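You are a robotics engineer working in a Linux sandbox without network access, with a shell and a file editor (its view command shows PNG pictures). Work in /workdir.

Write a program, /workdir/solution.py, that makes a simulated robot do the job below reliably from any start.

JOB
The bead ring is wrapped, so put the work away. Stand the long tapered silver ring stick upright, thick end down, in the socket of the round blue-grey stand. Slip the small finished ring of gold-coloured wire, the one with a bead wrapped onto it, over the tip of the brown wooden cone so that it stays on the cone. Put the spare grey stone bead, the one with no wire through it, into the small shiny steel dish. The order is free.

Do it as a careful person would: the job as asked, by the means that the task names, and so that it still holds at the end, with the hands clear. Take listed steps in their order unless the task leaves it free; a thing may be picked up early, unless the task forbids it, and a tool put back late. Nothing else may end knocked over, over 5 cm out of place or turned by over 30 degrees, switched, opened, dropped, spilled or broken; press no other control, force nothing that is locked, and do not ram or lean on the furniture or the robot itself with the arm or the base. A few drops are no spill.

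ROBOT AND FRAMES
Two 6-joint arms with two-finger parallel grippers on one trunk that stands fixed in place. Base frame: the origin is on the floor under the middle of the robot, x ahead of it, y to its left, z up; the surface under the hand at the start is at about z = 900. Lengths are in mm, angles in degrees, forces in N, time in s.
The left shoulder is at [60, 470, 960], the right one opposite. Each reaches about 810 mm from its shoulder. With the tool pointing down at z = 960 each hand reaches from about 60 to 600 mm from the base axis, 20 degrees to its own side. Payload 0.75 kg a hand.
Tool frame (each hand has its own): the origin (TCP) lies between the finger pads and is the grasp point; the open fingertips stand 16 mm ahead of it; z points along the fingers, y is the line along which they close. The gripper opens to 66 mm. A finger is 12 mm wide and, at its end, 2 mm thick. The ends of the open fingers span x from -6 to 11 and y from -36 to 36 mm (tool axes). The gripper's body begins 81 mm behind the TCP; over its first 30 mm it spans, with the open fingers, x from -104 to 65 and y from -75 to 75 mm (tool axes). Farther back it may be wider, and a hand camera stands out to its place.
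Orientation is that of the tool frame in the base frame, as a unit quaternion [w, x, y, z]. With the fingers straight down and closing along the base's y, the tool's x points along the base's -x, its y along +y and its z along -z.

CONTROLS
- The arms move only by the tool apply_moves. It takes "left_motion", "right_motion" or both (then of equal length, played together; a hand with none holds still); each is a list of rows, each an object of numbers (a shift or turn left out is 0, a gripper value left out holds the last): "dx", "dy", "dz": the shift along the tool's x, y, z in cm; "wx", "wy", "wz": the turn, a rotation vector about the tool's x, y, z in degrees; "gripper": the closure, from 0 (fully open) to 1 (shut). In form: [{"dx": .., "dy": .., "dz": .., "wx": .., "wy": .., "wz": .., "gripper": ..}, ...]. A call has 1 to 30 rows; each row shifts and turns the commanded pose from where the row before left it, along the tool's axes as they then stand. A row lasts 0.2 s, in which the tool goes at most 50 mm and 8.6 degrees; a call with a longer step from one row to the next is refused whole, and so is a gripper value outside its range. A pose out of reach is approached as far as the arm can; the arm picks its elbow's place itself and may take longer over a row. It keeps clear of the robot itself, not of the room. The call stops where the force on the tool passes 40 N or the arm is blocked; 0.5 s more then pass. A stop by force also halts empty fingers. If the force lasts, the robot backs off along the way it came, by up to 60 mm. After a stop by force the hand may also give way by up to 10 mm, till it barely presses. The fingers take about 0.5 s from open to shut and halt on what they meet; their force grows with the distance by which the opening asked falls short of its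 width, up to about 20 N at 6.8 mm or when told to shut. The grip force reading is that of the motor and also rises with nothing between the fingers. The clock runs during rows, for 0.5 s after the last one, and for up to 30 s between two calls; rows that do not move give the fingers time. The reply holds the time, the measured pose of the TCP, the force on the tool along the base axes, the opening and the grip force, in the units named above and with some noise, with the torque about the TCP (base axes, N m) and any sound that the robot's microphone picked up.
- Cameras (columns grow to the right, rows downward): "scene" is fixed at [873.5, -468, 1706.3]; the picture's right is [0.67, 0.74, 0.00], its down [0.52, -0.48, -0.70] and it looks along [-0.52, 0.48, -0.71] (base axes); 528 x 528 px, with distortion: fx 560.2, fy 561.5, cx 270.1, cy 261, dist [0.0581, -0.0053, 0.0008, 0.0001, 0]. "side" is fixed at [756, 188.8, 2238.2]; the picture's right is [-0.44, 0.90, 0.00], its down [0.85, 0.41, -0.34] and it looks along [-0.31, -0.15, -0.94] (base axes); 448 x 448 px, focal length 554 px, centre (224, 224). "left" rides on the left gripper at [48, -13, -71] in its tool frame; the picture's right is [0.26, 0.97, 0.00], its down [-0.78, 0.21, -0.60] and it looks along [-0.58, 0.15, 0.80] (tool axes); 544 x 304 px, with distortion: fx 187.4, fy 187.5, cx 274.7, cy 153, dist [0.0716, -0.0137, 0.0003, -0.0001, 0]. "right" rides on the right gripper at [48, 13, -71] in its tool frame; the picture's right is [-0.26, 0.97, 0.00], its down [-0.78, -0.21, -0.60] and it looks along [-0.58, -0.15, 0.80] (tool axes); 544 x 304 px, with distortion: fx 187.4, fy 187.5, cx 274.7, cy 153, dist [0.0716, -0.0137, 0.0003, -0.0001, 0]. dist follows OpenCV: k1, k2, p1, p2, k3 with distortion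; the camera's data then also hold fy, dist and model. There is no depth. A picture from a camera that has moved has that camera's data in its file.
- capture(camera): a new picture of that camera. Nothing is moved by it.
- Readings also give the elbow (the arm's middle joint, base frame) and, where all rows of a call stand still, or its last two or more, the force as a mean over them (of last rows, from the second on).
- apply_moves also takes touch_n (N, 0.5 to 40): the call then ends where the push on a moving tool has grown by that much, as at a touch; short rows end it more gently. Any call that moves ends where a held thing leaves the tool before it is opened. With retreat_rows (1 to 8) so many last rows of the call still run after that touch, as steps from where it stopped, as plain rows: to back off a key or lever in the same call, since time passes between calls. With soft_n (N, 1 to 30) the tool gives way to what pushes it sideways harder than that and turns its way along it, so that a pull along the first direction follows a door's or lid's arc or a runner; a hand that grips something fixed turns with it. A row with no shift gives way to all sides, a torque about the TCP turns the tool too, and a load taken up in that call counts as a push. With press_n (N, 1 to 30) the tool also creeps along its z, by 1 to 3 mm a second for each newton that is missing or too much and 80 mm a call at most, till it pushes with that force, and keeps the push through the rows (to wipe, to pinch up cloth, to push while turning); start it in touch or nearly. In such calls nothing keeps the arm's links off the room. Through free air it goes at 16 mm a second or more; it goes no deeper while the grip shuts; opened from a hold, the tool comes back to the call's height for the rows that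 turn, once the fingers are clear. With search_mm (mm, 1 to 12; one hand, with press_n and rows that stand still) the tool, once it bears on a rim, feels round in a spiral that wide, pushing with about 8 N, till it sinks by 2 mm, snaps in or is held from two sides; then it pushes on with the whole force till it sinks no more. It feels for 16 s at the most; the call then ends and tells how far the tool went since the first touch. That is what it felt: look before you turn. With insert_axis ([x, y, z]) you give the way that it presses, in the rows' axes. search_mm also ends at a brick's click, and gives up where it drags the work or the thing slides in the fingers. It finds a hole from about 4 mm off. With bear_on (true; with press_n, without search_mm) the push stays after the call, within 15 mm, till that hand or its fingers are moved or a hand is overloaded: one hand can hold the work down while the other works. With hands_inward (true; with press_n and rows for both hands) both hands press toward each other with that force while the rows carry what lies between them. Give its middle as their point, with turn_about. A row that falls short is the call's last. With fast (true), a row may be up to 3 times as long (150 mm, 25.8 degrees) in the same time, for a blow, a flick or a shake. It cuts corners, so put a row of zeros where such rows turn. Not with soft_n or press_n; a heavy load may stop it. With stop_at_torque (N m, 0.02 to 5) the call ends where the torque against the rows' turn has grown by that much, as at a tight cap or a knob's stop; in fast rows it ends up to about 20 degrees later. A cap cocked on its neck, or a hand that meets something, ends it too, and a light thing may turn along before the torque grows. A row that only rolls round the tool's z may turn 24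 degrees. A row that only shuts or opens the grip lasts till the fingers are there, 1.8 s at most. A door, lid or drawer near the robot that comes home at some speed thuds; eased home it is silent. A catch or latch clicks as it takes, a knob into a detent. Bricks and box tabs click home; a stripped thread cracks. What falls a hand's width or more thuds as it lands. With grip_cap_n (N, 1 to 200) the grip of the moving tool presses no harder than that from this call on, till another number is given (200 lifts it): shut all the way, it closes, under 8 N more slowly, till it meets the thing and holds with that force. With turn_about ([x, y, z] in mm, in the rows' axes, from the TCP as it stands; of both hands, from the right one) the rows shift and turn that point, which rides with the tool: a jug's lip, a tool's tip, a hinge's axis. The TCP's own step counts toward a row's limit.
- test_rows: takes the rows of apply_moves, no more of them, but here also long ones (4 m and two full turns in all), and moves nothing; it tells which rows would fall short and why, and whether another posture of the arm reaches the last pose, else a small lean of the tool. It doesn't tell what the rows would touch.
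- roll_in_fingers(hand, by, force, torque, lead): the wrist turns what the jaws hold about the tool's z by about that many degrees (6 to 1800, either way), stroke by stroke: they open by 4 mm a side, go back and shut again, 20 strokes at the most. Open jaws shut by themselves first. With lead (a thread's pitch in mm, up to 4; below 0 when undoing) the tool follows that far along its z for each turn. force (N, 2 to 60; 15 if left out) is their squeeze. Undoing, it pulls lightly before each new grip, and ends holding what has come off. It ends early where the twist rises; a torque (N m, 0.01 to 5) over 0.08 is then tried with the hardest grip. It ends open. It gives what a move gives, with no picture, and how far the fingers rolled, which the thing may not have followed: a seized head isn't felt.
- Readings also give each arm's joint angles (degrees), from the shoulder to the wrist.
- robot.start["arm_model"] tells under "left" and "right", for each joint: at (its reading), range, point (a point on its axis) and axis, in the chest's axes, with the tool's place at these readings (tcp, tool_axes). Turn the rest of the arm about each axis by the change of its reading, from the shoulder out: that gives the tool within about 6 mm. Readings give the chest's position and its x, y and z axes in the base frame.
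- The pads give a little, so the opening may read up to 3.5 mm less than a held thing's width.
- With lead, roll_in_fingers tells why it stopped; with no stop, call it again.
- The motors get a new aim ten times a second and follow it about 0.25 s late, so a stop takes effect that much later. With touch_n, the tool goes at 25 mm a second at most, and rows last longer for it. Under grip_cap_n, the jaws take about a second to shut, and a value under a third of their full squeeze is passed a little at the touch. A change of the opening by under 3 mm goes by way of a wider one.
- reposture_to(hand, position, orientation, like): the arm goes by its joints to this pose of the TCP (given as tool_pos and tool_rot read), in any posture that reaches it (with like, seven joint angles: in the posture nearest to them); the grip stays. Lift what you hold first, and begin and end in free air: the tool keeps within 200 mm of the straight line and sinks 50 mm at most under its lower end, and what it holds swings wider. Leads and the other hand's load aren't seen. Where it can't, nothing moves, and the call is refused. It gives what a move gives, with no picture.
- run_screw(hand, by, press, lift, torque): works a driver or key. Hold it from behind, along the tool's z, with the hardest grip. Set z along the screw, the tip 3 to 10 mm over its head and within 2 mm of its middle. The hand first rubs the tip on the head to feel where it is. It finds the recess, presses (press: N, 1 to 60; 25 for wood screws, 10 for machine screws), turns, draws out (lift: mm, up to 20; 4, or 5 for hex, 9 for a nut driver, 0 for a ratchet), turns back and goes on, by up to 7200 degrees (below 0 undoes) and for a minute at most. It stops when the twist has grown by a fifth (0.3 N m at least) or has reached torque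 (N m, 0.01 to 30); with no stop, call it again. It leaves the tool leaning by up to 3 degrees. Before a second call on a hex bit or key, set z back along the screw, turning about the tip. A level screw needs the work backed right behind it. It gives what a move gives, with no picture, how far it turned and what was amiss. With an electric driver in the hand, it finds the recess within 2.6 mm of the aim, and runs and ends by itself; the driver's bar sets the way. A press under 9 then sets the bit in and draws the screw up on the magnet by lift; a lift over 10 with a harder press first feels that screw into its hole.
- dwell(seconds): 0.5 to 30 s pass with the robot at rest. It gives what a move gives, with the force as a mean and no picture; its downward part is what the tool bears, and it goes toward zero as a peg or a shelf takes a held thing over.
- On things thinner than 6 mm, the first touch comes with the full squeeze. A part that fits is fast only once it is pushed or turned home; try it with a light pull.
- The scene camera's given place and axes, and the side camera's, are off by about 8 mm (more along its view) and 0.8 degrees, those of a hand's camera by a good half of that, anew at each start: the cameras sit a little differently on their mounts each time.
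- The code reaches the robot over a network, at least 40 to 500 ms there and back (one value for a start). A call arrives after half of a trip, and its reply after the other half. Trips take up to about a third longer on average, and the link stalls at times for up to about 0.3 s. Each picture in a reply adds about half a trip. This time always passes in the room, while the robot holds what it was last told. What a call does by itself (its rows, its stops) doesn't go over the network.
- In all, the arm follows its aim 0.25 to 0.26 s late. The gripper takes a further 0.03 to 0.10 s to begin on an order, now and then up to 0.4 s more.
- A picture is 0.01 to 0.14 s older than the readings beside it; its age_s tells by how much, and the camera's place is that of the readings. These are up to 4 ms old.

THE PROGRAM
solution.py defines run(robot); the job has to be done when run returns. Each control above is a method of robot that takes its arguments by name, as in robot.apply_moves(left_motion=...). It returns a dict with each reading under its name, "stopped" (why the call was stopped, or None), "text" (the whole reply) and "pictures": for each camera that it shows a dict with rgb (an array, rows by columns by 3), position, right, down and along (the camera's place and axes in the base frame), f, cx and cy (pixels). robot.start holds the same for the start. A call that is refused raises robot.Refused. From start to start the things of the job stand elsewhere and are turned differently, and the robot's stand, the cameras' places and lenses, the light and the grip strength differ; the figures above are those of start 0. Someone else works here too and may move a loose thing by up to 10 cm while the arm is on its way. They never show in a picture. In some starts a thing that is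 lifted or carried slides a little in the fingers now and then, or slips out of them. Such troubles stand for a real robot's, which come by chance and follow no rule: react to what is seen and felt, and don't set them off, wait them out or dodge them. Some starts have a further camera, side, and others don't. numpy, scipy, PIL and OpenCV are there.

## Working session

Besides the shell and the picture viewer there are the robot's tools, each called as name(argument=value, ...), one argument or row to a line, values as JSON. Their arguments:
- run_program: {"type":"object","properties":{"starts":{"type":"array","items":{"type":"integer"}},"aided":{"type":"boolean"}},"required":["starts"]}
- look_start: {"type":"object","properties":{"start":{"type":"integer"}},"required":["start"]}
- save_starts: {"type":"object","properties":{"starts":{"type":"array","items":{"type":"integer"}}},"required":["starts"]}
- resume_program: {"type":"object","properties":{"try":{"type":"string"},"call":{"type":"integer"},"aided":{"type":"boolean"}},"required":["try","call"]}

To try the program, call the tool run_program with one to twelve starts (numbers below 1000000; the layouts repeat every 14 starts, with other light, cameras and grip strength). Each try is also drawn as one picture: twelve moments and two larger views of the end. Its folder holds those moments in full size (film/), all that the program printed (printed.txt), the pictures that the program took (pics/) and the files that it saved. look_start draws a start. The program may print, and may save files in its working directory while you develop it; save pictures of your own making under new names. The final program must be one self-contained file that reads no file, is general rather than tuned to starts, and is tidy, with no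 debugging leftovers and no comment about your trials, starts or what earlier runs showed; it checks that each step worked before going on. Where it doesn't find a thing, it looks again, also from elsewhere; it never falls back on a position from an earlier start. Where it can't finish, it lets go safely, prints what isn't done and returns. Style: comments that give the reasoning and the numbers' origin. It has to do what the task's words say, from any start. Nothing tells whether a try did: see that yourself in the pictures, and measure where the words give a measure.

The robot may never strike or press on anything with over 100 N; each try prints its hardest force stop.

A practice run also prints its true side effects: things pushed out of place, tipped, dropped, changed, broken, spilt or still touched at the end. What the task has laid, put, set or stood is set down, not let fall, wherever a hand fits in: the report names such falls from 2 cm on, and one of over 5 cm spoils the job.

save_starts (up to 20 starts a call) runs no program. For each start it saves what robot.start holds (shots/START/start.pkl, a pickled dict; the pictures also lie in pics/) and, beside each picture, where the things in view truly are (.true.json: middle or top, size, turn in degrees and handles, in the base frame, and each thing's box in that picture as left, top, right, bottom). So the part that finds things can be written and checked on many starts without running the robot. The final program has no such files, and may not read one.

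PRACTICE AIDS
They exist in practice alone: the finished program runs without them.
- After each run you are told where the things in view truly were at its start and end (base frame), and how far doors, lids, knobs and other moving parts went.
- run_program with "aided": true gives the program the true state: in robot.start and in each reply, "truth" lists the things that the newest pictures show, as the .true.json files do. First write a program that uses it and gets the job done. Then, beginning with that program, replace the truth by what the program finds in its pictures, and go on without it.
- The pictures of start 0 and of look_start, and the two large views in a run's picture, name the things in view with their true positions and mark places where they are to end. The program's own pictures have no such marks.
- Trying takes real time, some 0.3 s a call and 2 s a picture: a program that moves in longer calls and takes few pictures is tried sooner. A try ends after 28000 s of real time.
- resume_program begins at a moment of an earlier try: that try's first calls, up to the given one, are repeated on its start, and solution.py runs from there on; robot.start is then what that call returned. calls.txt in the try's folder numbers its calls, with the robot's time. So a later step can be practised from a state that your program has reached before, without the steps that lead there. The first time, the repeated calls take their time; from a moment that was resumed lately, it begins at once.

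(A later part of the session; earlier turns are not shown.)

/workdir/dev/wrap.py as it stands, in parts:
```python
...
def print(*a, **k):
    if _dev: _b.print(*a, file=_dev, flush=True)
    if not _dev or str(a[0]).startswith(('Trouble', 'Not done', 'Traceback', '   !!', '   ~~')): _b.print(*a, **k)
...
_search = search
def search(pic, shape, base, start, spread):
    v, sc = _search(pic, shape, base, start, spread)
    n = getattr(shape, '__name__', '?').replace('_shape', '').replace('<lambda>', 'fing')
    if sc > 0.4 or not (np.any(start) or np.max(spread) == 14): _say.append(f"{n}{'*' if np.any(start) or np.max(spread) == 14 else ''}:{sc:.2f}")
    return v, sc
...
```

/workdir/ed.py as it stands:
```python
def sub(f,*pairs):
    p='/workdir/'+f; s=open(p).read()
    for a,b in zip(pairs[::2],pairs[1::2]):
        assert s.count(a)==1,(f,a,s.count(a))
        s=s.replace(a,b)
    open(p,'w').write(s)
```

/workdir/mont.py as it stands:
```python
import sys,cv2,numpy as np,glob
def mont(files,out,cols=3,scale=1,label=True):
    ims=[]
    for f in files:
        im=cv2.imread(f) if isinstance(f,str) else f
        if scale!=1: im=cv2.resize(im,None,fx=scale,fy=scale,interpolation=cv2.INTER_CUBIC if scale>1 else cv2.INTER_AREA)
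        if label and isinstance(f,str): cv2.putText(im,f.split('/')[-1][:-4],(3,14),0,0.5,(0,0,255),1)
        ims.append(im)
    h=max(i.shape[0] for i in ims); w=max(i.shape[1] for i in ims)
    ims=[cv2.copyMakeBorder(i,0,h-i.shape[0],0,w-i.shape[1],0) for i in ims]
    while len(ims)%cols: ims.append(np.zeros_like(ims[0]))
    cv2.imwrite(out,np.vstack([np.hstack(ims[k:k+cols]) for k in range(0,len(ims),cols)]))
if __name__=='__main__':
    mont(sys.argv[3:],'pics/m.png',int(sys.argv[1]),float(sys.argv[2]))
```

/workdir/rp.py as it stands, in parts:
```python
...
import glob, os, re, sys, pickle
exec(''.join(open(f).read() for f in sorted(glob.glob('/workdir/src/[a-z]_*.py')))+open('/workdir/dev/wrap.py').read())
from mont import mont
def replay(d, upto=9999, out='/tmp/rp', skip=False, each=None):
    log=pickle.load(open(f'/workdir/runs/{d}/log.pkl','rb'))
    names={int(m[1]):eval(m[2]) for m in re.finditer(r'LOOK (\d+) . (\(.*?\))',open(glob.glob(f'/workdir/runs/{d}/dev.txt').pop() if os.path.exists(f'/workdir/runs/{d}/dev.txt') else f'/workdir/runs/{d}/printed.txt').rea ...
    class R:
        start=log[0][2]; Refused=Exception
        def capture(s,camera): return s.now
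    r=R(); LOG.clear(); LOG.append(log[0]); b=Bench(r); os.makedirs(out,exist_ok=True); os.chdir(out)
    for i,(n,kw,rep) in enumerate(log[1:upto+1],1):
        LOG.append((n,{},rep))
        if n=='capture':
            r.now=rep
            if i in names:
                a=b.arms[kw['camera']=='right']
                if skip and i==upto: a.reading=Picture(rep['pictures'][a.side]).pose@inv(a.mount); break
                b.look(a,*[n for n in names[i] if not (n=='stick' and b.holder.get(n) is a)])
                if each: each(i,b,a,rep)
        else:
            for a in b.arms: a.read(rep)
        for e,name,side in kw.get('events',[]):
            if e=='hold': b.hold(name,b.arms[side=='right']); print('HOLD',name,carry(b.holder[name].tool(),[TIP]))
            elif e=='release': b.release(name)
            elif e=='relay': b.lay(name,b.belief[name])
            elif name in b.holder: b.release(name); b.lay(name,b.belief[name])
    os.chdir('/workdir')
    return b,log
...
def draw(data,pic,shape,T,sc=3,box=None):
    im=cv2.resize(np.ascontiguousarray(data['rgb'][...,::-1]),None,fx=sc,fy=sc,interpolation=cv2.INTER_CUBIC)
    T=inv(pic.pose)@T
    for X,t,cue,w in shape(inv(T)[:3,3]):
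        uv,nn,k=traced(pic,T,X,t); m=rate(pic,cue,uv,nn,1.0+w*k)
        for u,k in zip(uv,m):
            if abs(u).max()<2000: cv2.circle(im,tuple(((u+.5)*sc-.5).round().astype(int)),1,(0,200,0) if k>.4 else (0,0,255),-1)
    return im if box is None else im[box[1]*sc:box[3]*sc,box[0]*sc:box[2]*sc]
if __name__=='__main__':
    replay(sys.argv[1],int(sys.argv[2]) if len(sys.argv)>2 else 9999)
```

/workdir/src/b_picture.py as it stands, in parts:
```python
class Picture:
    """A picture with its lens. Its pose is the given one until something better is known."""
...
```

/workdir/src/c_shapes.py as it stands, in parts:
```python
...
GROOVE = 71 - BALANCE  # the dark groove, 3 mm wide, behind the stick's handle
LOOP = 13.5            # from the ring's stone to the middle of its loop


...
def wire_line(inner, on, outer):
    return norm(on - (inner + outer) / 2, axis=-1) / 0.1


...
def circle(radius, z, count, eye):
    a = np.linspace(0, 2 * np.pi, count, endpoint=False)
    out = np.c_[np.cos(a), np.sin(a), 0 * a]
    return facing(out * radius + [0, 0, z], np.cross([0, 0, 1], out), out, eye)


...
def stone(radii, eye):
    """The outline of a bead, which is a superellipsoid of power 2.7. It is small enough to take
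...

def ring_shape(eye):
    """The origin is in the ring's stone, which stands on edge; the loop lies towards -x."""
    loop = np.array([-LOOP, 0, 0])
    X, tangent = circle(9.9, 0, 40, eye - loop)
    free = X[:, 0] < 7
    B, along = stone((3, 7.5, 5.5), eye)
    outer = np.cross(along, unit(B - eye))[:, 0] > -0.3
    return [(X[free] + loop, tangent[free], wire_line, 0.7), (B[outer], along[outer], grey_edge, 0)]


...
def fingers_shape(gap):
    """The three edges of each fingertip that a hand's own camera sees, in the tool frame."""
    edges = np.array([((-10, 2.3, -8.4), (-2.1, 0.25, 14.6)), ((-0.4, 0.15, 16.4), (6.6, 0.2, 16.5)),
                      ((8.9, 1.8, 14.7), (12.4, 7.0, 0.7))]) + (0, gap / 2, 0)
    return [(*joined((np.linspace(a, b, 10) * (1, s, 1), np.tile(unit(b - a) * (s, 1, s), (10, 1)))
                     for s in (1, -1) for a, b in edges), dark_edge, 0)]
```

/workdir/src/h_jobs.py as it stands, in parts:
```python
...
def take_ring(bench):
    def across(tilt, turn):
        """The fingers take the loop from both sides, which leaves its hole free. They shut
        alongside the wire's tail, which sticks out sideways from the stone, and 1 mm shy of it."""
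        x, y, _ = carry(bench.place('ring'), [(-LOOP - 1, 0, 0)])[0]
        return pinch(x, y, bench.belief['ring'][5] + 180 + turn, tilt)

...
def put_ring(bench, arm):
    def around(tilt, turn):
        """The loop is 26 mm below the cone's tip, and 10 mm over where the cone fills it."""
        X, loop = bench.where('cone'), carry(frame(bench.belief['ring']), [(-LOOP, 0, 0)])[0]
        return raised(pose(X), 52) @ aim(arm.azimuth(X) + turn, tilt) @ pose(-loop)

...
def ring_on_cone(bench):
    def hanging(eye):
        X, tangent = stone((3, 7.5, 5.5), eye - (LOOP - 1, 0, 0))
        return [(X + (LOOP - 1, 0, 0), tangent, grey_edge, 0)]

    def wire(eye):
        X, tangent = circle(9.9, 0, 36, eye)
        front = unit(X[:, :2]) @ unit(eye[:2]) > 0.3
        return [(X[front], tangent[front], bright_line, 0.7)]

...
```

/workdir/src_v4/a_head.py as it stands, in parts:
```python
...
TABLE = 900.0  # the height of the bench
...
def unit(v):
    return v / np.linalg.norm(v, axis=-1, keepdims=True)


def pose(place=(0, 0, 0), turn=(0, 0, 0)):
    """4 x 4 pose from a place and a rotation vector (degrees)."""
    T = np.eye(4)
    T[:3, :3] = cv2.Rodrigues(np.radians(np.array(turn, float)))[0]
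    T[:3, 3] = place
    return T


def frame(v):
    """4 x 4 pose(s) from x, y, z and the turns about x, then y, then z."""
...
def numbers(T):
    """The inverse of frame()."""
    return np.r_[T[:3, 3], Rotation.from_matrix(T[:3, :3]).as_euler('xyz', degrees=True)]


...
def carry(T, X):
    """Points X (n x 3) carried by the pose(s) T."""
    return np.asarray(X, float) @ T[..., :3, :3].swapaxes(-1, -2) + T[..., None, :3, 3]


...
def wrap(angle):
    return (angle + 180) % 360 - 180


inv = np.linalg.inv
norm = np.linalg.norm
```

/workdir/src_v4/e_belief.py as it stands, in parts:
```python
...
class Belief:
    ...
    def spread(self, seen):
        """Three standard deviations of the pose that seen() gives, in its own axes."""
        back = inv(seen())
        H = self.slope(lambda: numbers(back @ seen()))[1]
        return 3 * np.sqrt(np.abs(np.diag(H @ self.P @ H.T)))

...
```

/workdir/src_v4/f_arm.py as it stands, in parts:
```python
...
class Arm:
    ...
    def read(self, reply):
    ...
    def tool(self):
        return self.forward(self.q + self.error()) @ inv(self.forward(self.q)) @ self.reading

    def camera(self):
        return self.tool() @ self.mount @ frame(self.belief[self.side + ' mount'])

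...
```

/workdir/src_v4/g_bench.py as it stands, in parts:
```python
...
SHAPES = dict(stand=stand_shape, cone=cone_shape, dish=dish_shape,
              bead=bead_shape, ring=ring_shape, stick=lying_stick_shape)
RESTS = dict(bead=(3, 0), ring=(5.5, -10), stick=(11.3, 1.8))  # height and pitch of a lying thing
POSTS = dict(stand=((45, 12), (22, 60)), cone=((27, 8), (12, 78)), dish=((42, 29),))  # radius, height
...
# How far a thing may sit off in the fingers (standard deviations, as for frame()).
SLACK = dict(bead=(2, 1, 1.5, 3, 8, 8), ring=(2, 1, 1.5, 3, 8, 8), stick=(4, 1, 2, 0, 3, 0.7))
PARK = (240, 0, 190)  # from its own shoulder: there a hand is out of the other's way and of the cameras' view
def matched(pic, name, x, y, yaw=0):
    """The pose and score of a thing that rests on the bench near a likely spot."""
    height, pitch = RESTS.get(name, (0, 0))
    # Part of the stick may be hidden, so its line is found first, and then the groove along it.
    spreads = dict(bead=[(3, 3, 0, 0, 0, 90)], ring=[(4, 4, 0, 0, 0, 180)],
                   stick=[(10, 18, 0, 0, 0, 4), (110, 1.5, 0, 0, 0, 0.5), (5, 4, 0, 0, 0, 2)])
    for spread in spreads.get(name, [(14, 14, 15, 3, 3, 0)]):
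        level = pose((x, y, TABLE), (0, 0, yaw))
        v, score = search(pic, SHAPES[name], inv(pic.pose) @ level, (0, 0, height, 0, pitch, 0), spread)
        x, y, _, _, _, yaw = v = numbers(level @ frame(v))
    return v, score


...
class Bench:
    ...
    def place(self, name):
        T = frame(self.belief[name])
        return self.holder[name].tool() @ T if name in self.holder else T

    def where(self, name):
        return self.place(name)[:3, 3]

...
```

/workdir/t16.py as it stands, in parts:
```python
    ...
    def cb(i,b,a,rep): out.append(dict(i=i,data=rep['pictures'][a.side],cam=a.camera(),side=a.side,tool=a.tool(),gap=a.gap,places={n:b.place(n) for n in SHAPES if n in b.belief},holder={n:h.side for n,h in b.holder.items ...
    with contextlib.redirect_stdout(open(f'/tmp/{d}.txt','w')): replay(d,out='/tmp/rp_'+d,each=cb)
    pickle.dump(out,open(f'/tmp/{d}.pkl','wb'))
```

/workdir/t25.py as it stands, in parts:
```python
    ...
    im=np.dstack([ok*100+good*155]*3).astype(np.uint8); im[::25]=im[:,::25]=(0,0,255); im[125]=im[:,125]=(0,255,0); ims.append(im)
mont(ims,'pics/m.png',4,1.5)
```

```bash
cd /workdir && cat > t29.py <<'E'
exec(open('rp.py').read().split("if __name__")[0])
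import io,contextlib
ims=[]
for d,n in [a.split(':') for a in sys.argv[1:]]:
    with contextlib.redirect_stdout(io.StringIO()): b,log=replay(d,int(n),skip=True)
    arm=b.holder['ring']; data=log[int(n)][2]['pictures'][arm.side]; pic=Picture(data); pic.pose=arm.camera()
    seen=lambda: inv(arm.camera())@b.place('ring')
    sp=np.minimum(b.belief.spread(seen),25)+2*np.array(SLACK['ring'])
    v,sc=_search(pic,ring_shape,seen(),np.zeros(6),sp)
    print(d,'held',b.belief['ring'],'spread',sp,'found',v,round(sc,2),'gap',arm.gap,'mount',b.belief[arm.side+' mount'])
    T=b.place('ring')
    ims+= [draw(data,pic,ring_shape,X,4,(230,65,330,165)) for X in (T,T@frame(v))]
    ims+= [draw(data,pic,lambda e:fingers_shape(arm.gap),arm.tool(),4,(230,65,330,165))]
mont(ims,'pics/m.png',3)
E
timeout 500 python3 t29.py 015_start36:42 015_start34:45 015_start32:45 015_start30:44
```

```text
015_start36 held [ 16.04   0.    12.29 179.58   9.77  -0.75] spread [10.01  5.03  7.92 15.91 40.02 39.66] found [ -4.26  -2.24  -7.44   7.04 -41.19   1.09] 0.76 gap 19.7 mount [ 0.98  0.05 -8.55  0.08  0.17 -0.62]
015_start34 held [ 17.49   0.    10.57 179.82   9.72  -0.12] spread [10.03  5.04  8.02 15.9  40.02 39.68] found [ -4.42  -3.76  -6.85  12.87 -38.57  -4.95] 0.76 gap 20.1 mount [ 4.5  -1.   -6.55 -0.11  0.34  0.71]
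015_start32 held [ 16.65   0.    10.04 179.69  10.09   0.34] spread [10.    5.03  7.87 15.96 40.02 39.64] found [ -5.01  -2.26  -7.3    4.61 -48.71 -13.85] 0.71 gap 19.7 mount [ 4.63  0.9  -4.51  0.12  0.21 -0.09]Traceback (most recent call last):
  File "/workdir/t29.py", line 6, in <module>
    arm=b.holder['ring']; data=log[int(n)][2]['pictures'][arm.side]; pic=Picture(data); pic.pose=arm.camera()
                               ~~~~~~~~~~~~~~~~~~~~~~~~~~^^^^^^^^^^
KeyError: 'left'
```

View /workdir/pics/m.png

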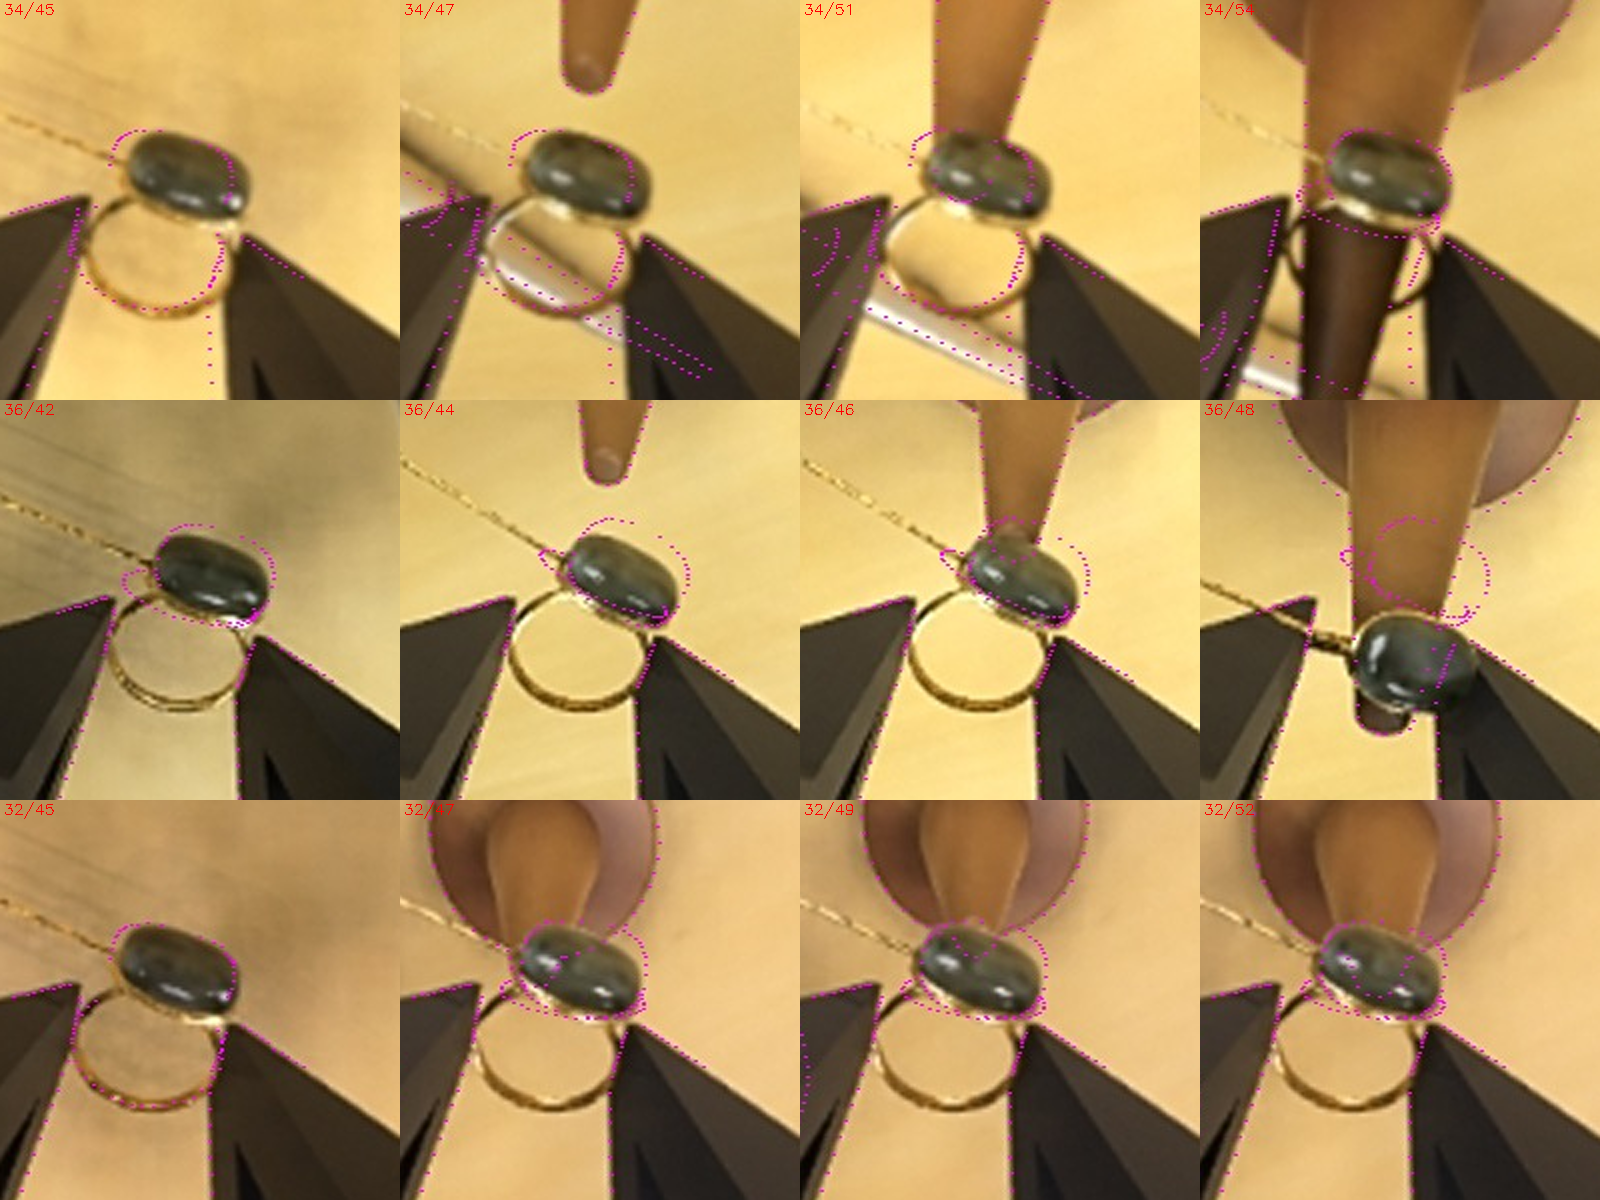

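```bash
cd /workdir && cat > /tmp/e.py <<'E'
import sys; sys.path.insert(0,'/workdir')
from ed import sub
sub('src/c_shapes.py',
'''    return norm(on - (inner + outer) / 2, axis=-1) / 0.1
''','''    """The wire may be lighter or darker than the wood; a mere edge has unlike sides."""
    return (norm(on - (inner + outer) / 2, axis=-1) - norm(inner - outer, axis=-1) / 3) / 0.08
''',
'''def ring_shape(eye):
    """The origin is in the ring's stone, which stands on edge; the loop lies towards -x."""
    loop = np.array([-LOOP, 0, 0])
    X, tangent = circle(9.9, 0, 40, eye - loop)
    free = X[:, 0] < 7
    B, along = stone((3, 7.5, 5.5), eye)
    outer = np.cross(along, unit(B - eye))[:, 0] > -0.3
    return [(X[free] + loop, tangent[free], wire_line, 0.7), (B[outer], along[outer], grey_edge, 0)]
''','''def shifted(shape, x):
    return lambda eye: [(X + (x, 0, 0), *rest) for X, *rest in shape(eye - (x, 0, 0))]


def ring_shape(eye):
    """The origin is in the middle of the loop; the stone stands on edge, towards x."""
    X, tangent = circle(LOOP, 0, 40, eye)
    free = X[:, 0] < 7
    eye = eye - (STONE, 0, 0)
    B, along = stone((3, 7.5, 5.5), eye)
    outer = np.cross(along, unit(B - eye))[:, 0] > -0.3
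    return [(X[free], tangent[free], wire_line, 0.7), (B[outer] + (STONE, 0, 0), along[outer], grey_edge, 0)]
''',
'''LOOP = 13.5            # from the ring's stone to the middle of its loop
''','''LOOP, STONE = 9.9, 13.5  # the radius of the ring's loop, and from its middle to the stone's
''')
sub('src/g_bench.py',
'ring=(5.5, -10)','ring=(3.2, -10)',
'ring=(2, 1, 1.5, 3, 8, 8)','ring=(1.5, 0.8, 1, 3, 8, 6)',
'''    for spread in spreads.get(name, [(14, 14, 15, 3, 3, 0)]):
        level = pose((x, y, TABLE), (0, 0, yaw))
        v, score = search(pic, SHAPES[name], inv(pic.pose) @ level, (0, 0, height, 0, pitch, 0), spread)
        x, y, _, _, _, yaw = v = numbers(level @ frame(v))
    return v, score
''','''    pivot = STONE * (name == 'ring')  # the ring is spotted by its stone, and may lie all round it
    start = (0, 0, height - pivot * np.sin(np.radians(pitch)), 0, pitch, 0)
    for spread in spreads.get(name, [(14, 14, 15, 3, 3, 0)]):
        level = pose((x, y, TABLE), (0, 0, yaw))
        v, score = search(pic, shifted(SHAPES[name], -pivot), inv(pic.pose) @ level, start, spread)
        x, y, _, _, _, yaw = v = numbers(level @ frame(v) @ pose((-pivot, 0, 0)))
    return v, score
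''')
sub('src/h_jobs.py',
'[(-LOOP - 1, 0, 0)]','[(-1, 0, 0)]',
'''        X, loop = bench.where('cone'), carry(frame(bench.belief['ring']), [(-LOOP, 0, 0)])[0]
''','''        X, loop = bench.where('cone'), bench.belief['ring'][:3]
''',
'''    def hanging(eye):
        X, tangent = stone((3, 7.5, 5.5), eye - (LOOP - 1, 0, 0))
        return [(X + (LOOP - 1, 0, 0), tangent, grey_edge, 0)]

''','''    hanging = shifted(lambda eye: [(*stone((3, 7.5, 5.5), eye), grey_edge, 0)], STONE - 1)

''',
'circle(9.9, 0, 36, eye)','circle(LOOP, 0, 36, eye)')
sub('dev/wrap.py',
'''    n = getattr(shape, '__name__', '?').replace('_shape', '').replace('<lambda>', 'fing')
''','''    inner = [c.cell_contents for c in (getattr(shape, '__closure__', None) or ()) if callable(c.cell_contents)]
    n = getattr((inner + [shape])[0], '__name__', '?').replace('_shape', '').replace('<lambda>', 'fing')
''')
E
python3 /tmp/e.py; cat > t30.py <<'E'
exec(open('rp.py').read().split("if __name__")[0])
import io,contextlib
for d in sys.argv[1:]:
    t=open(f'/workdir/runs/{d}/dev.txt').read()
    upto=int(re.search(r'(\d+) . GRIP',t[t.index('GRIP (0, 10)')+5:])[1])
    o=io.StringIO()
    with contextlib.redirect_stdout(o): b,log=replay(d,upto,out='/tmp/rp_'+d)
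    s=' '.join(m[0] for m in re.finditer(r'HOLD ring|(bead\*|ring\*?):[-0-9.]+( \[[^]]*\])*',o.getvalue()))
    s=re.sub(r' \[(\w+) d([0-9.]+) n(\d+) r[0-9.]+\]',r'(\1,\2)',s).replace('ring:','').replace('HOLD ring','|')
    print(d[1:3]+d[9:],s,b.belief['ring'].round(1),flush=True)
E
(timeout 570 python3 t30.py 015_start{28,29,30,31,32,33,34,35} > /tmp/o1.txt 2>&1 &); timeout 570 python3 t30.py 015_start{36,37,38,39} 014_start{15,17,25,26} > /tmp/o2.txt 2>&1; sleep 8; cat /tmp/o1.txt /tmp/o2.txt
```

```text
Traceback (most recent call last):
  File "/workdir/t30.py", line 7, in <module>
    with contextlib.redirect_stdout(o): b,log=replay(d,upto,out='/tmp/rp_'+d)
                                              ~~~~~~^^^^^^^^^^^^^^^^^^^^^^^^^
  File "<string>", line 24, in replay
  File "<string>", line 1429, in hold
  File "<string>", line 775, in hold
  File "<string>", line 749, in place
  File "<string>", line 441, in __getitem__
KeyError: 'ring'
1536 bead*:0.94 ring*:0.48(m0,0.1) ring*:0.76(m0,0.4) 0.70(m1,1.3) 0.71(m1,0.9) | 0.73(m1,0.8) 0.72(NO,0.0)(m1,0.3) 0.79(m1,0.1) 0.22 [479.   44.4 960.9  -3.1   9.4 126.7]
1537 bead*:0.95 ring*:0.46(m0,0.1) ring*:0.74(m0,0.2) 0.66(m0,0.7) 0.61(m0,0.5) | 0.75(m2,0.4) 0.72(m3,0.2) 0.71(m1,0.3) 0.49(m0,0.0) [506.5  31.3 955.   -4.8  20.8 127.6]
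1538 bead*:0.90 ring*:0.43(m0,0.1) ring*:0.68(m0,0.4) 0.84(m0,0.8) 0.79(m0,0.6) | 0.76(m4,0.9) -0.00 ring*:0.65(m0,0.4) 0.70(m0,0.1) 0.65(m0,0.2) 0.43 | [   4.     0.    13.9 -179.9   10.  -179.7]
1539 bead*:0.89 ring*:0.41(m0,0.1) ring*:0.50 ring*:0.60(m1,1.8) 0.65(m1,0.6) | 0.74(m0,0.3) 0.74(m2,0.1) 0.72(m1,0.1) 0.44 [482.3  59.  950.2  -3.5   8.5 135.8]
1415 bead*:0.91 ring*:0.43(m0,0.1) ring*:0.85(m0,0.0) 0.83(m0,0.3) 0.47(m0,0.3) | 0.73(m1,0.6) 0.82(m1,0.5) 0.75(m1,0.4) 0.56(NO,0.0)(m3,1.7) [440.9  21.1 951.6  -2.9 -29.1 -52.5]
Traceback (most recent call last):
  File "/workdir/t30.py", line 7, in <module>
    with contextlib.redirect_stdout(o): b,log=replay(d,upto,out='/tmp/rp_'+d)
                                              ~~~~~~^^^^^^^^^^^^^^^^^^^^^^^^^
  File "<string>", line 24, in replay
  File "<string>", line 1429, in hold
  File "<string>", line 775, in hold
  File "<string>", line 749, in place
  File "<string>", line 441, in __getitem__
KeyError: 'ring'
```

```bash
cd /workdir && python3 - <<'E'
from ed import sub
sub('src/c_shapes.py','''    """The wire may be lighter or darker than the wood; a mere edge has unlike sides."""
    return (norm(on - (inner + outer) / 2, axis=-1) - norm(inner - outer, axis=-1) / 3) / 0.08
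''','''    """The gold wire may be lighter or darker than the wood."""
    return norm(on - (inner + outer) / 2, axis=-1) / 0.1
''')
E
(timeout 570 python3 t30.py 015_start{28,29,30,31,32,33,34,35} > /tmp/o1.txt 2>&1 &); timeout 570 python3 t30.py 015_start{36,37,38,39} 014_start{15,17,25,26} > /tmp/o2.txt 2>&1; sleep 8; cat /tmp/o1.txt /tmp/o2.txt
```

```text
1528 bead*:0.94 ring*:0.45(m0,0.2) ring*:0.66(m0,1.4) 0.79(m0,0.6) 0.70(m1,0.4) | 0.65(m1,0.8) 0.71(NO,0.0)(m1,0.7) 0.69(m0,0.4) 0.50(m1,0.4) [419.9 266.5 951.5  -2.9  -9.9 145.4]
1529 bead*:0.92 ring*:0.43(m0,0.1) ring*:0.70(m0,0.4) 0.71(m0,0.1) 0.50(m0,0.2) | 0.57(m1,0.9) 0.78(m1,0.3) 0.76(m1,0.3) 0.62(NO,0.0)(m2,1.5) [441.9  22.4 951.5  -3.9 -26.4 -53.5]
1530 bead*:0.90 ring*:0.43(m0,0.3) ring*:0.69(m0,0.5) 0.87(m0,0.4) 0.81(m1,0.3) | 0.73(m1,0.5) 0.78(NO,0.0)(m3,0.2) 0.75(m0,0.1) 0.50(m0,0.0) [475.8 114.6 950.5  -2.7   0.8 149.1]
1531 bead*:0.96 ring*:0.49(m0,0.0) ring*:0.74(m0,0.5) 0.78(m1,1.0) 0.76(m0,0.5) | 0.74(m1,1.0) 0.70(m0,0.2) 0.66(m0,0.2) 0.47(m1,0.1) [433.6 169.  951.   -0.6  -8.9 141.1]
1532 bead*:0.93(m0,0.1) ring*:0.79(m0,0.2) 0.72(m0,0.5) 0.69(m0,0.3) | 0.69(m1,0.5) 0.74(m0,0.3) 0.76(m1,0.3) 0.72(m0,0.3) 0.57(NO,0.0)(m17,2.1) [357.9 142.7 959.7 -10.2 -24.9 127.5]
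1533 bead*:0.94 ring*:0.48(m0,0.1) ring*:0.77(m0,0.2) 0.90(m0,0.2) 0.80(m1,0.7) | 0.73(m1,0.9) 0.68(m1,0.3) 0.66(m0,0.2) 0.51(m0,0.3) [378.  113.2 952.7  -3.6  -9.9 134.3]
1534 bead*:0.95 ring*:0.40(m0,0.2) ring*:0.76(m0,0.3) 0.75(m4,4.6) 0.58(m0,0.7) | 0.78(m7,2.0) 0.75(m1,0.1) 0.76(m1,0.2) 0.60(m0,0.1) [483.4 -15.8 953.5  -2.8  25.1 128.8]
1535 bead*:0.93 ring*:0.46(m0,0.1) ring*:0.80(m0,0.1) 0.79(m1,1.6) 0.67(m1,1.4) | 0.74(m1,0.6) 0.90(m1,0.0) 0.85(m1,0.1) 0.70(NO,0.0)(m7,1.7) 0.89(m1,0.1) 0.84(m1,0.1) 0.62(m0,0.1) [441.2 193.5 953.6  -3.9  -3.  131.5]
1536 bead*:0.94(m0,0.1) ring*:0.85(m0,0.2) 0.78(m1,1.1) 0.74(m1,0.9) | 0.77(m1,0.8) 0.79(NO,0.0)(m1,0.4) 0.81(m1,0.1) 0.37 [478.8  44.4 961.   -3.6   9.6 126.5]
1537 bead*:0.95 ring*:0.44(m0,0.1) ring*:0.87(m0,0.2) 0.81(m1,0.4) 0.72(m1,0.6) | 0.82(m2,0.3) 0.76(m2,0.3) 0.73(m1,0.3) 0.55(m0,0.0) [506.7  31.1 955.   -4.8  21.2 127.4]
1538 bead*:0.90 ring*:0.43(m0,0.1) ring*:0.83(m0,0.2) 0.88(m0,0.8) 0.84(m0,0.6) | 0.81(m4,1.0) 0.03 ring*:0.78(m0,0.2) 0.75(m0,0.2) 0.73(m0,0.2) 0.51(m1,0.8) | [  3.5   0.   14.3 180.   10.  179.6]
1539 bead*:0.89 ring*:0.46(m0,0.1) ring*:0.71(m0,0.3) 0.84(m0,0.9) 0.74(m0,0.6) | 0.80(m0,0.3) 0.78(m2,0.2) 0.77(m1,0.1) 0.54(m1,0.1) [482.1  59.1 950.5  -3.8   8.9 136.2]
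1415 bead*:0.91 ring*:0.44(m0,0.1) ring*:0.88(m0,0.0) 0.85(m0,0.3) 0.53(m1,0.2) | 0.71(m1,0.6) 0.79(m1,0.5) 0.87(m1,0.4) 0.58(NO,0.0)(m3,1.5) [440.7  20.9 951.4  -4.8 -33.7 -50.6]
1417 bead*:0.94 ring*:0.46(m0,0.1) ring*:0.65(m0,0.4) 0.72(m1,0.2) 0.59(m0,0.6) 0.55(m1,0.8) | 0.72(m1,0.8) 0.71(m1,0.5) 0.74(m0,0.3) 0.53(m0,0.2) [434.8 168.6 953.   -1.4  -9.9 141. ]
1425 bead*:0.87 ring*:0.46(m0,0.1) ring*:0.81(m0,0.3) 0.88(m0,1.3) 0.81(m1,0.5) | 0.80(m0,0.5) 0.71(NO,0.0)(m2,0.7) 0.71(m0,0.3) 0.62(m0,0.2) [515.8 -16.6 960.4 -10.   29.4 124.1]
1426 bead*:0.92 ring*:0.43(m0,0.1) ring*:0.81(m0,0.6) 0.86(m0,0.4) 0.77(m0,0.5) | 0.76(m1,0.6) 0.74(m1,0.1) 0.72(m2,0.1) 0.55(NO,0.0)(m2,0.7) [426.1 220.3 952.4  -2.4  -7.4 156. ]
```

```bash
cd /workdir && cat > t31.py <<'E'
import cv2,re,sys
from mont import mont
ims=[]
for d in sys.argv[2:]:
    t=open(f'runs/{d}/dev.txt').read(); t=t[t.rindex('GRIP (0, 10)'):]
    for n in re.findall(r'LOOK (\d+)',t)[:4]:
        im=cv2.imread(f'{sys.argv[1]}{d}/o{int(n):03d}.jpg')
        im=cv2.resize(im[130:330,460:660],None,fx=1,fy=1,interpolation=cv2.INTER_CUBIC); cv2.putText(im,f'{d[9:]}/{n}',(3,14),0,0.5,(0,0,255),1); ims.append(im)
mont(ims,'pics/m.png',8)
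E
python3 t31.py /tmp/rp_ 015_start{28,29,30,32,34,36,37,39} 014_start{15,25}
```

```text
(no output)
```

View /workdir/pics/m.png

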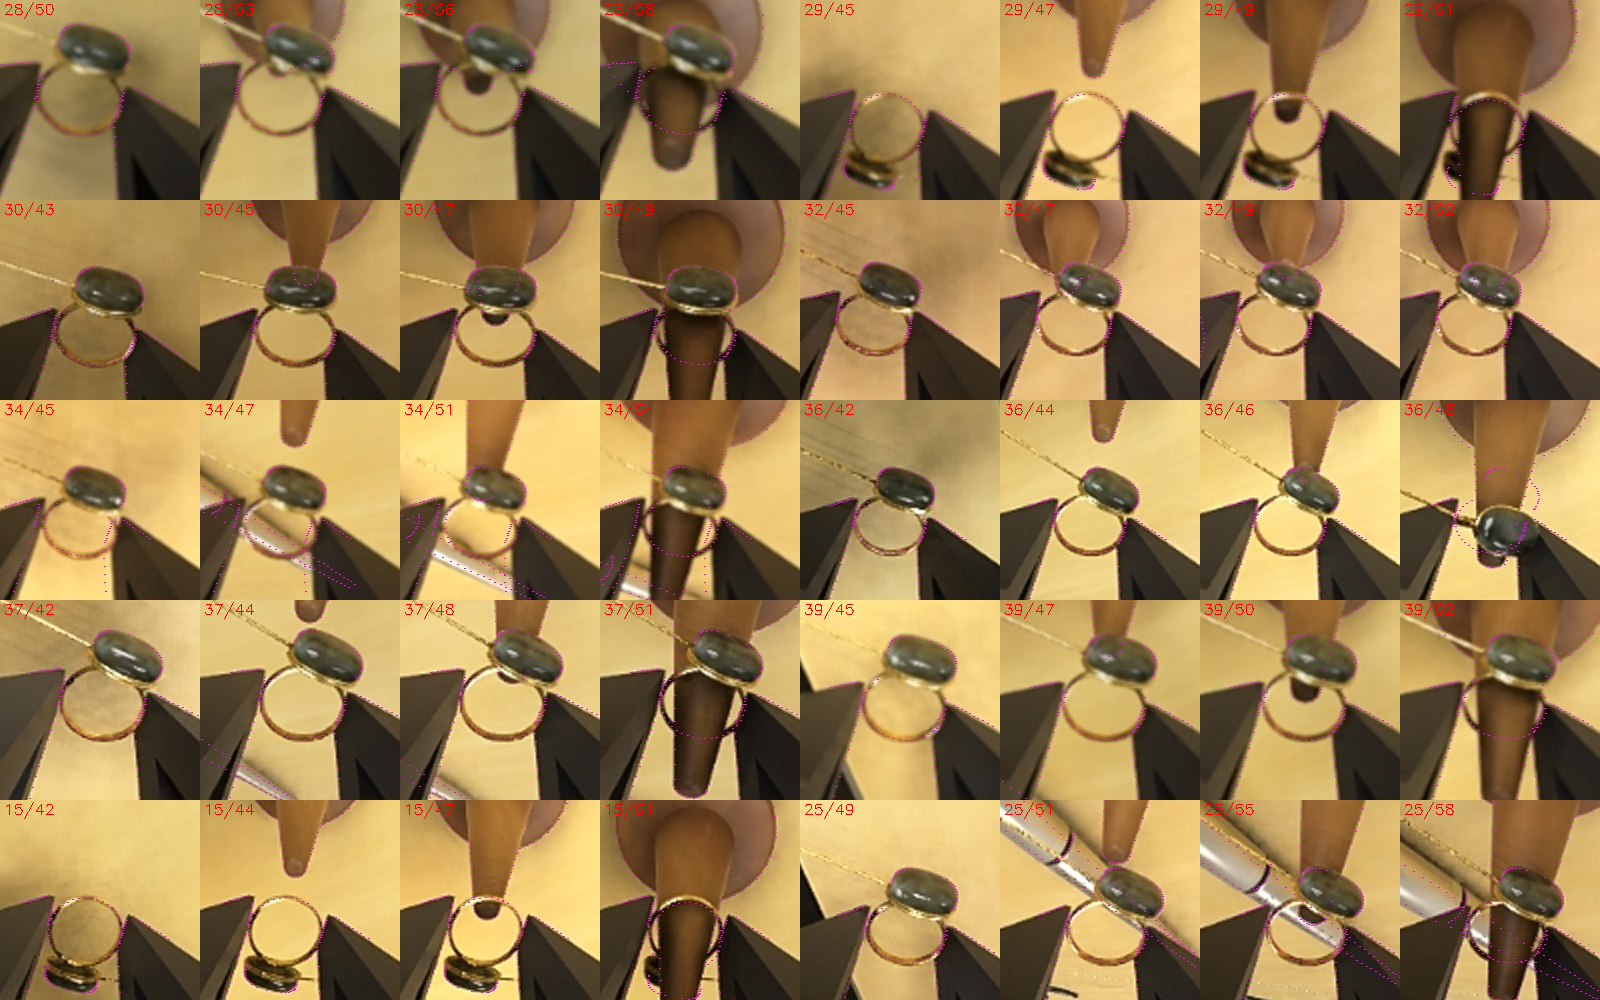

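```bash
cd /workdir && grep -h 'fing:' runs/01[45]_start*/dev.txt | sed -E 's/.*LOOK +([0-9]+ .).*fing:([-0-9.]+ \[[^]]*\]).*/\1 \2/' | paste - - | cat -n; grep -E 'LOOK.* l ' runs/015_start34/dev.txt | head -12 | cut -c1-200; tail -14 runs/015_start34/dev.txt; python3 mont.py 2 0.75 runs/015_start34/o003.jpg runs/015_start34/o0{05,42,45}.jpg
```

```text
     1	3 l 0.84 [m1 d4.0 n52 r0.23]	8 r 0.87 [m2 d4.1 n60 r0.43]
     2	3 l 0.97 [m2 d6.6 n60 r0.26]	8 r 0.94 [m1 d4.9 n56 r0.26]
     3	3 l 0.95 [m0 d0.9 n60 r0.38]	8 r 0.99 [m5 d6.6 n60 r0.24]
     4	3 l 0.97 [m4 d8.7 n60 r0.34]	8 r 0.98 [m6 d8.1 n59 r0.37]
     5	3 l 0.95 [m4 d5.5 n60 r0.31]	8 r 0.99 [m4 d8.5 n60 r0.30]
     6	3 l 0.95 [m5 d5.7 n60 r0.25]	6 r 0.98 [m13 d14.4 n60 r0.20]
     7	3 l 0.99 [m5 d6.2 n60 r0.37]	8 r 0.99 [m4 d6.0 n60 r0.49]
     8	3 l 0.93 [m7 d13.2 n58 r0.26]	8 r 0.99 [m1 d3.4 n60 r0.28]
     9	3 l 0.94 [m7 d9.7 n60 r0.43]	10 r 0.98 [m6 d8.5 n60 r0.22]
    10	3 r 0.97 [m3 d8.0 n60 r0.36]	6 l 0.96 [m1 d4.5 n60 r0.34]
    11	3 l 0.97 [m4 d5.4 n60 r0.30]	8 r 0.96 [m2 d5.4 n60 r0.49]
    12	3 l 0.98 [m1 d4.2 n60 r0.43]	8 r 0.92 [m5 d7.7 n55 r0.25]
    13	3 l 0.98 [m4 d6.7 n60 r0.29]	10 r 0.97 [m5 d8.5 n60 r0.30]
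    14	3 l 0.65 [m7 d9.9 n47 r0.46]	13 r 1.00 [m5 d1.9 n60 r0.28]
    15	3 r 0.99 [m7 d11.4 n60 r0.26]	6 l 0.74 [m7 d8.4 n38 r0.77]
    16	3 l 0.97 [m4 d6.3 n60 r0.38]	8 r 0.99 [m2 d4.0 n60 r0.42]
    17	3 l 0.98 [m5 d8.7 n60 r0.23]	8 r 0.99 [m1 d2.3 n60 r0.34]
    18	3 l 0.93 [m4 d8.3 n59 r0.38]	10 r 0.98 [m2 d6.3 n60 r0.22]
    19	3 l 0.96 [m3 d5.0 n60 r0.37]	8 r 0.98 [m4 d7.3 n60 r0.53]
    20	3 l 0.91 [m1 d5.1 n59 r0.42]	8 r 0.75 [m1 d3.8 n47 r0.27]
  LOOK 6 l ('stand',) ok 2.2s fing:0.74 [m7 d8.4 n38 r0.77] stand:0.84 stand:0.17 stand:0.26 socket:0.94 [m1 d2.1 n88 r0.24] cone:0.40 cone:0.44 dish:0.80 dish:0.25 stand:0.84
  LOOK 34 l ('ring',) ok 2.3s stand:0.34 stand:0.34 stand:0.27 cone:0.86 [m1 d3.5 n84 r0.21] ring*:0.77 [m0 d0.3 n52 r0.57]
  LOOK 36 l ('ring',) ok 0.7s ring:0.74 [m4 d4.6 n49 r0.59]
  LOOK 42 l ('ring',) ok 0.6s ring:0.60 [m0 d0.5 n42 r0.39]
  LOOK 45 l ('ring',) MISS 1.2s ring:0.74 [NO d0.0 n22 r0.63] [NO d0.0 n22 r0.63]
  LOOK 47 l ('cone',) ok 1.8s cone:0.85 [m2 d3.5 n43 r0.17] ring:0.73 [NO d0.0 n22 r0.88] [NO d0.0 n22 r0.88]
  LOOK 51 l ('cone',) ok 1.3s cone:0.78 [m3 d1.5 n50 r0.66] ring:0.73 [NO d0.0 n22 r0.81] [NO d0.0 n22 r0.81]
  LOOK 54 l ('cone',) ok 1.1s cone:0.78 [m1 d2.1 n74 r0.29] ring:0.57 [m25 d2.3 n42 r0.67]
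  LOOK 93 l ('stand', 'stick') ok 2.2s stand:0.86 [m2 d4.6 n109 r0.22] cone:0.87 [m4 d2.8 n85 r0.27] raised_stick:0.85 [m1 d3.1 n117 r0.56]
  LOOK 95 l ('stand', 'stick') ok 2.1s stand:0.89 [m0 d1.5 n109 r0.24] cone:0.88 [m0 d0.4 n85 r0.27] raised_stick:0.83 [m0 d0.3 n119 r0.51]
  LOOK 100 l ('stand', 'stick') ok 2.5s stand:0.81 [m0 d0.2 n102 r0.32] cone:0.89 [m0 d0.2 n85 r0.25] raised_stick:0.82 [m0 d0.4 n131 r0.49]
  LOOK 103 l ('stand', 'stick') ok 2.2s stand:0.81 [m0 d0.3 n97 r0.27] cone:0.88 [m0 d0.1 n85 r0.25] raised_stick:0.84 [m0 d0.5 n141 r0.47]
119 l t=363 travel<park            to=[ 300.  471. 1150.] err=[-2.2  4.2 -0.4] res=[-2.  -0.2  0.2  1.3  0.3 -1.4] sag=[ 0.6  0.3 -0.7 -0.7  0.1  0.8] f=[0. 1. 0.] gap=66.0
left mount [ 4.76 -1.25 -6.   -0.07  0.22  0.63] [0.55 0.52 0.57 0.22 0.3  0.3 ]
left offsets [ 0.64  0.4  -0.37  0.41 -1.16 -0.98] [0.17 0.26 0.38 0.3  0.32 0.55]
left play [ 0.  0. -0.  0. -0. -0.] [0.12 0.2  0.2  0.35 0.35 0.45]
right mount [ -0.04  -3.09 -10.84   0.23  -0.59   0.45] [0.47 0.42 0.59 0.18 0.23 0.13]
right offsets [ 1.4   0.28 -0.17 -4.73  0.44  3.29] [0.17 0.22 0.35 0.21 0.25 0.33]
right play [ 0.  0.  0. -0.  0. -0.] [0.12 0.2  0.2  0.35 0.35 0.45]
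cone [482.65 -16.79 900.3    0.     0.     0.  ] [1.54 1.41 0.25 0.   0.   0.  ]
stand [359.81 -23.1  900.06  -0.    -0.     0.  ] [1.48 1.45 0.26 0.   0.   0.  ]
stick [ 359.89  -22.97 1021.89 -151.44  -89.66 -153.22] [0. 0. 0. 0. 0. 0.]
dish [ 471.84 -397.72  899.85   -0.     -0.      0.  ] [1.54 1.47 0.29 0.   0.   0.  ]
bead [ 472.74 -400.75  913.9    -0.16   -0.8    10.14] [0. 0. 0. 0. 0. 0.]
ring [475.55  -6.32 948.49  -0.71 -11.01 130.04] [0. 0. 0. 0. 0. 0.]
CPU 73.519371574[ WARN:0@0.046] global loadsave.cpp:275 findDecoder imread_('runs/015_start34/o005.jpg'): can't open/read file: check file path/integrity
Traceback (most recent call last):
  File "/workdir/mont.py", line 14, in <module>
    mont(sys.argv[3:],'pics/m.png',int(sys.argv[1]),float(sys.argv[2]))
    ~~~~^^^^^^^^^^^^^^^^^^^^^^^^^^^^^^^^^^^^^^^^^^^^^^^^^^^^^^^^^^^^^^^
  File "/workdir/mont.py", line 6, in mont
    if scale!=1: im=cv2.resize(im,None,fx=scale,fy=scale,interpolation=cv2.INTER_CUBIC if scale>1 else cv2.INTER_AREA)
                    ~~~~~~~~~~^^^^^^^^^^^^^^^^^^^^^^^^^^^^^^^^^^^^^^^^^^^^^^^^^^^^^^^^^^^^^^^^^^^^^^^^^^^^^^^^^^^^^^^^
cv2.error: OpenCV(4.12.0) /io/opencv/modules/imgproc/src/resize.cpp:4208: error: (-215:Assertion failed) !ssize.empty() in function 'resize'
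```

View /workdir/pics/m.png

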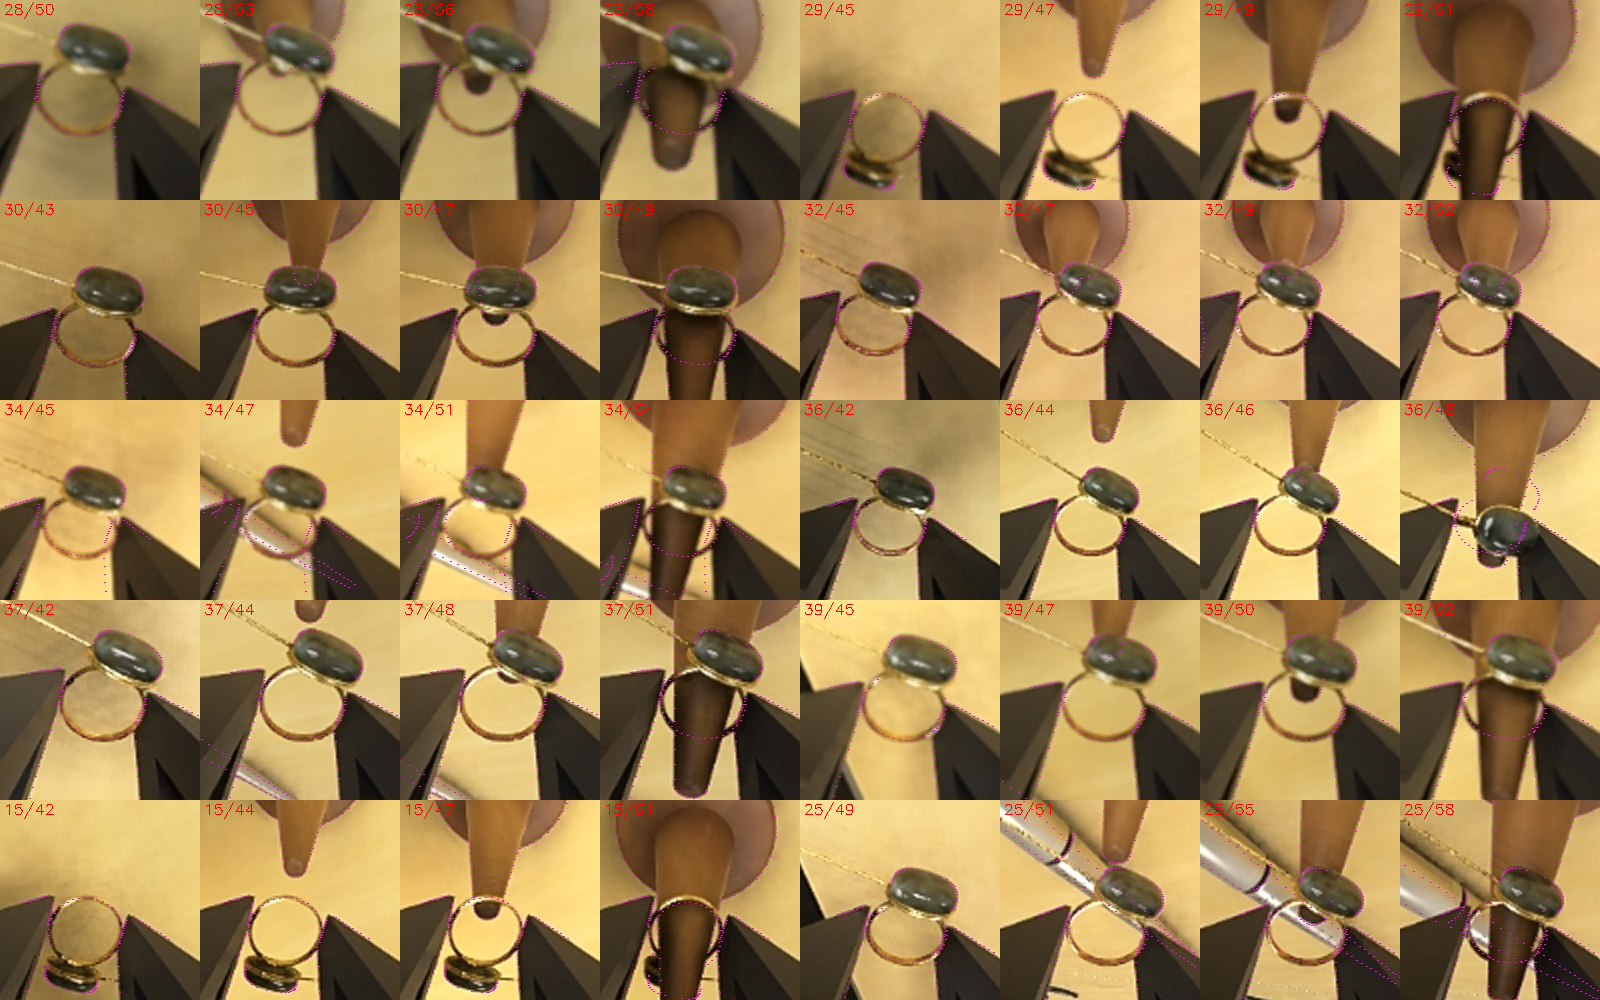

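```bash
cd /workdir && python3 mont.py 2 0.75 runs/015_start34/o006.jpg runs/015_start33/o003.jpg runs/014_start15/o003.jpg runs/015_start39/o008.jpg
```

```text
(no output)
```

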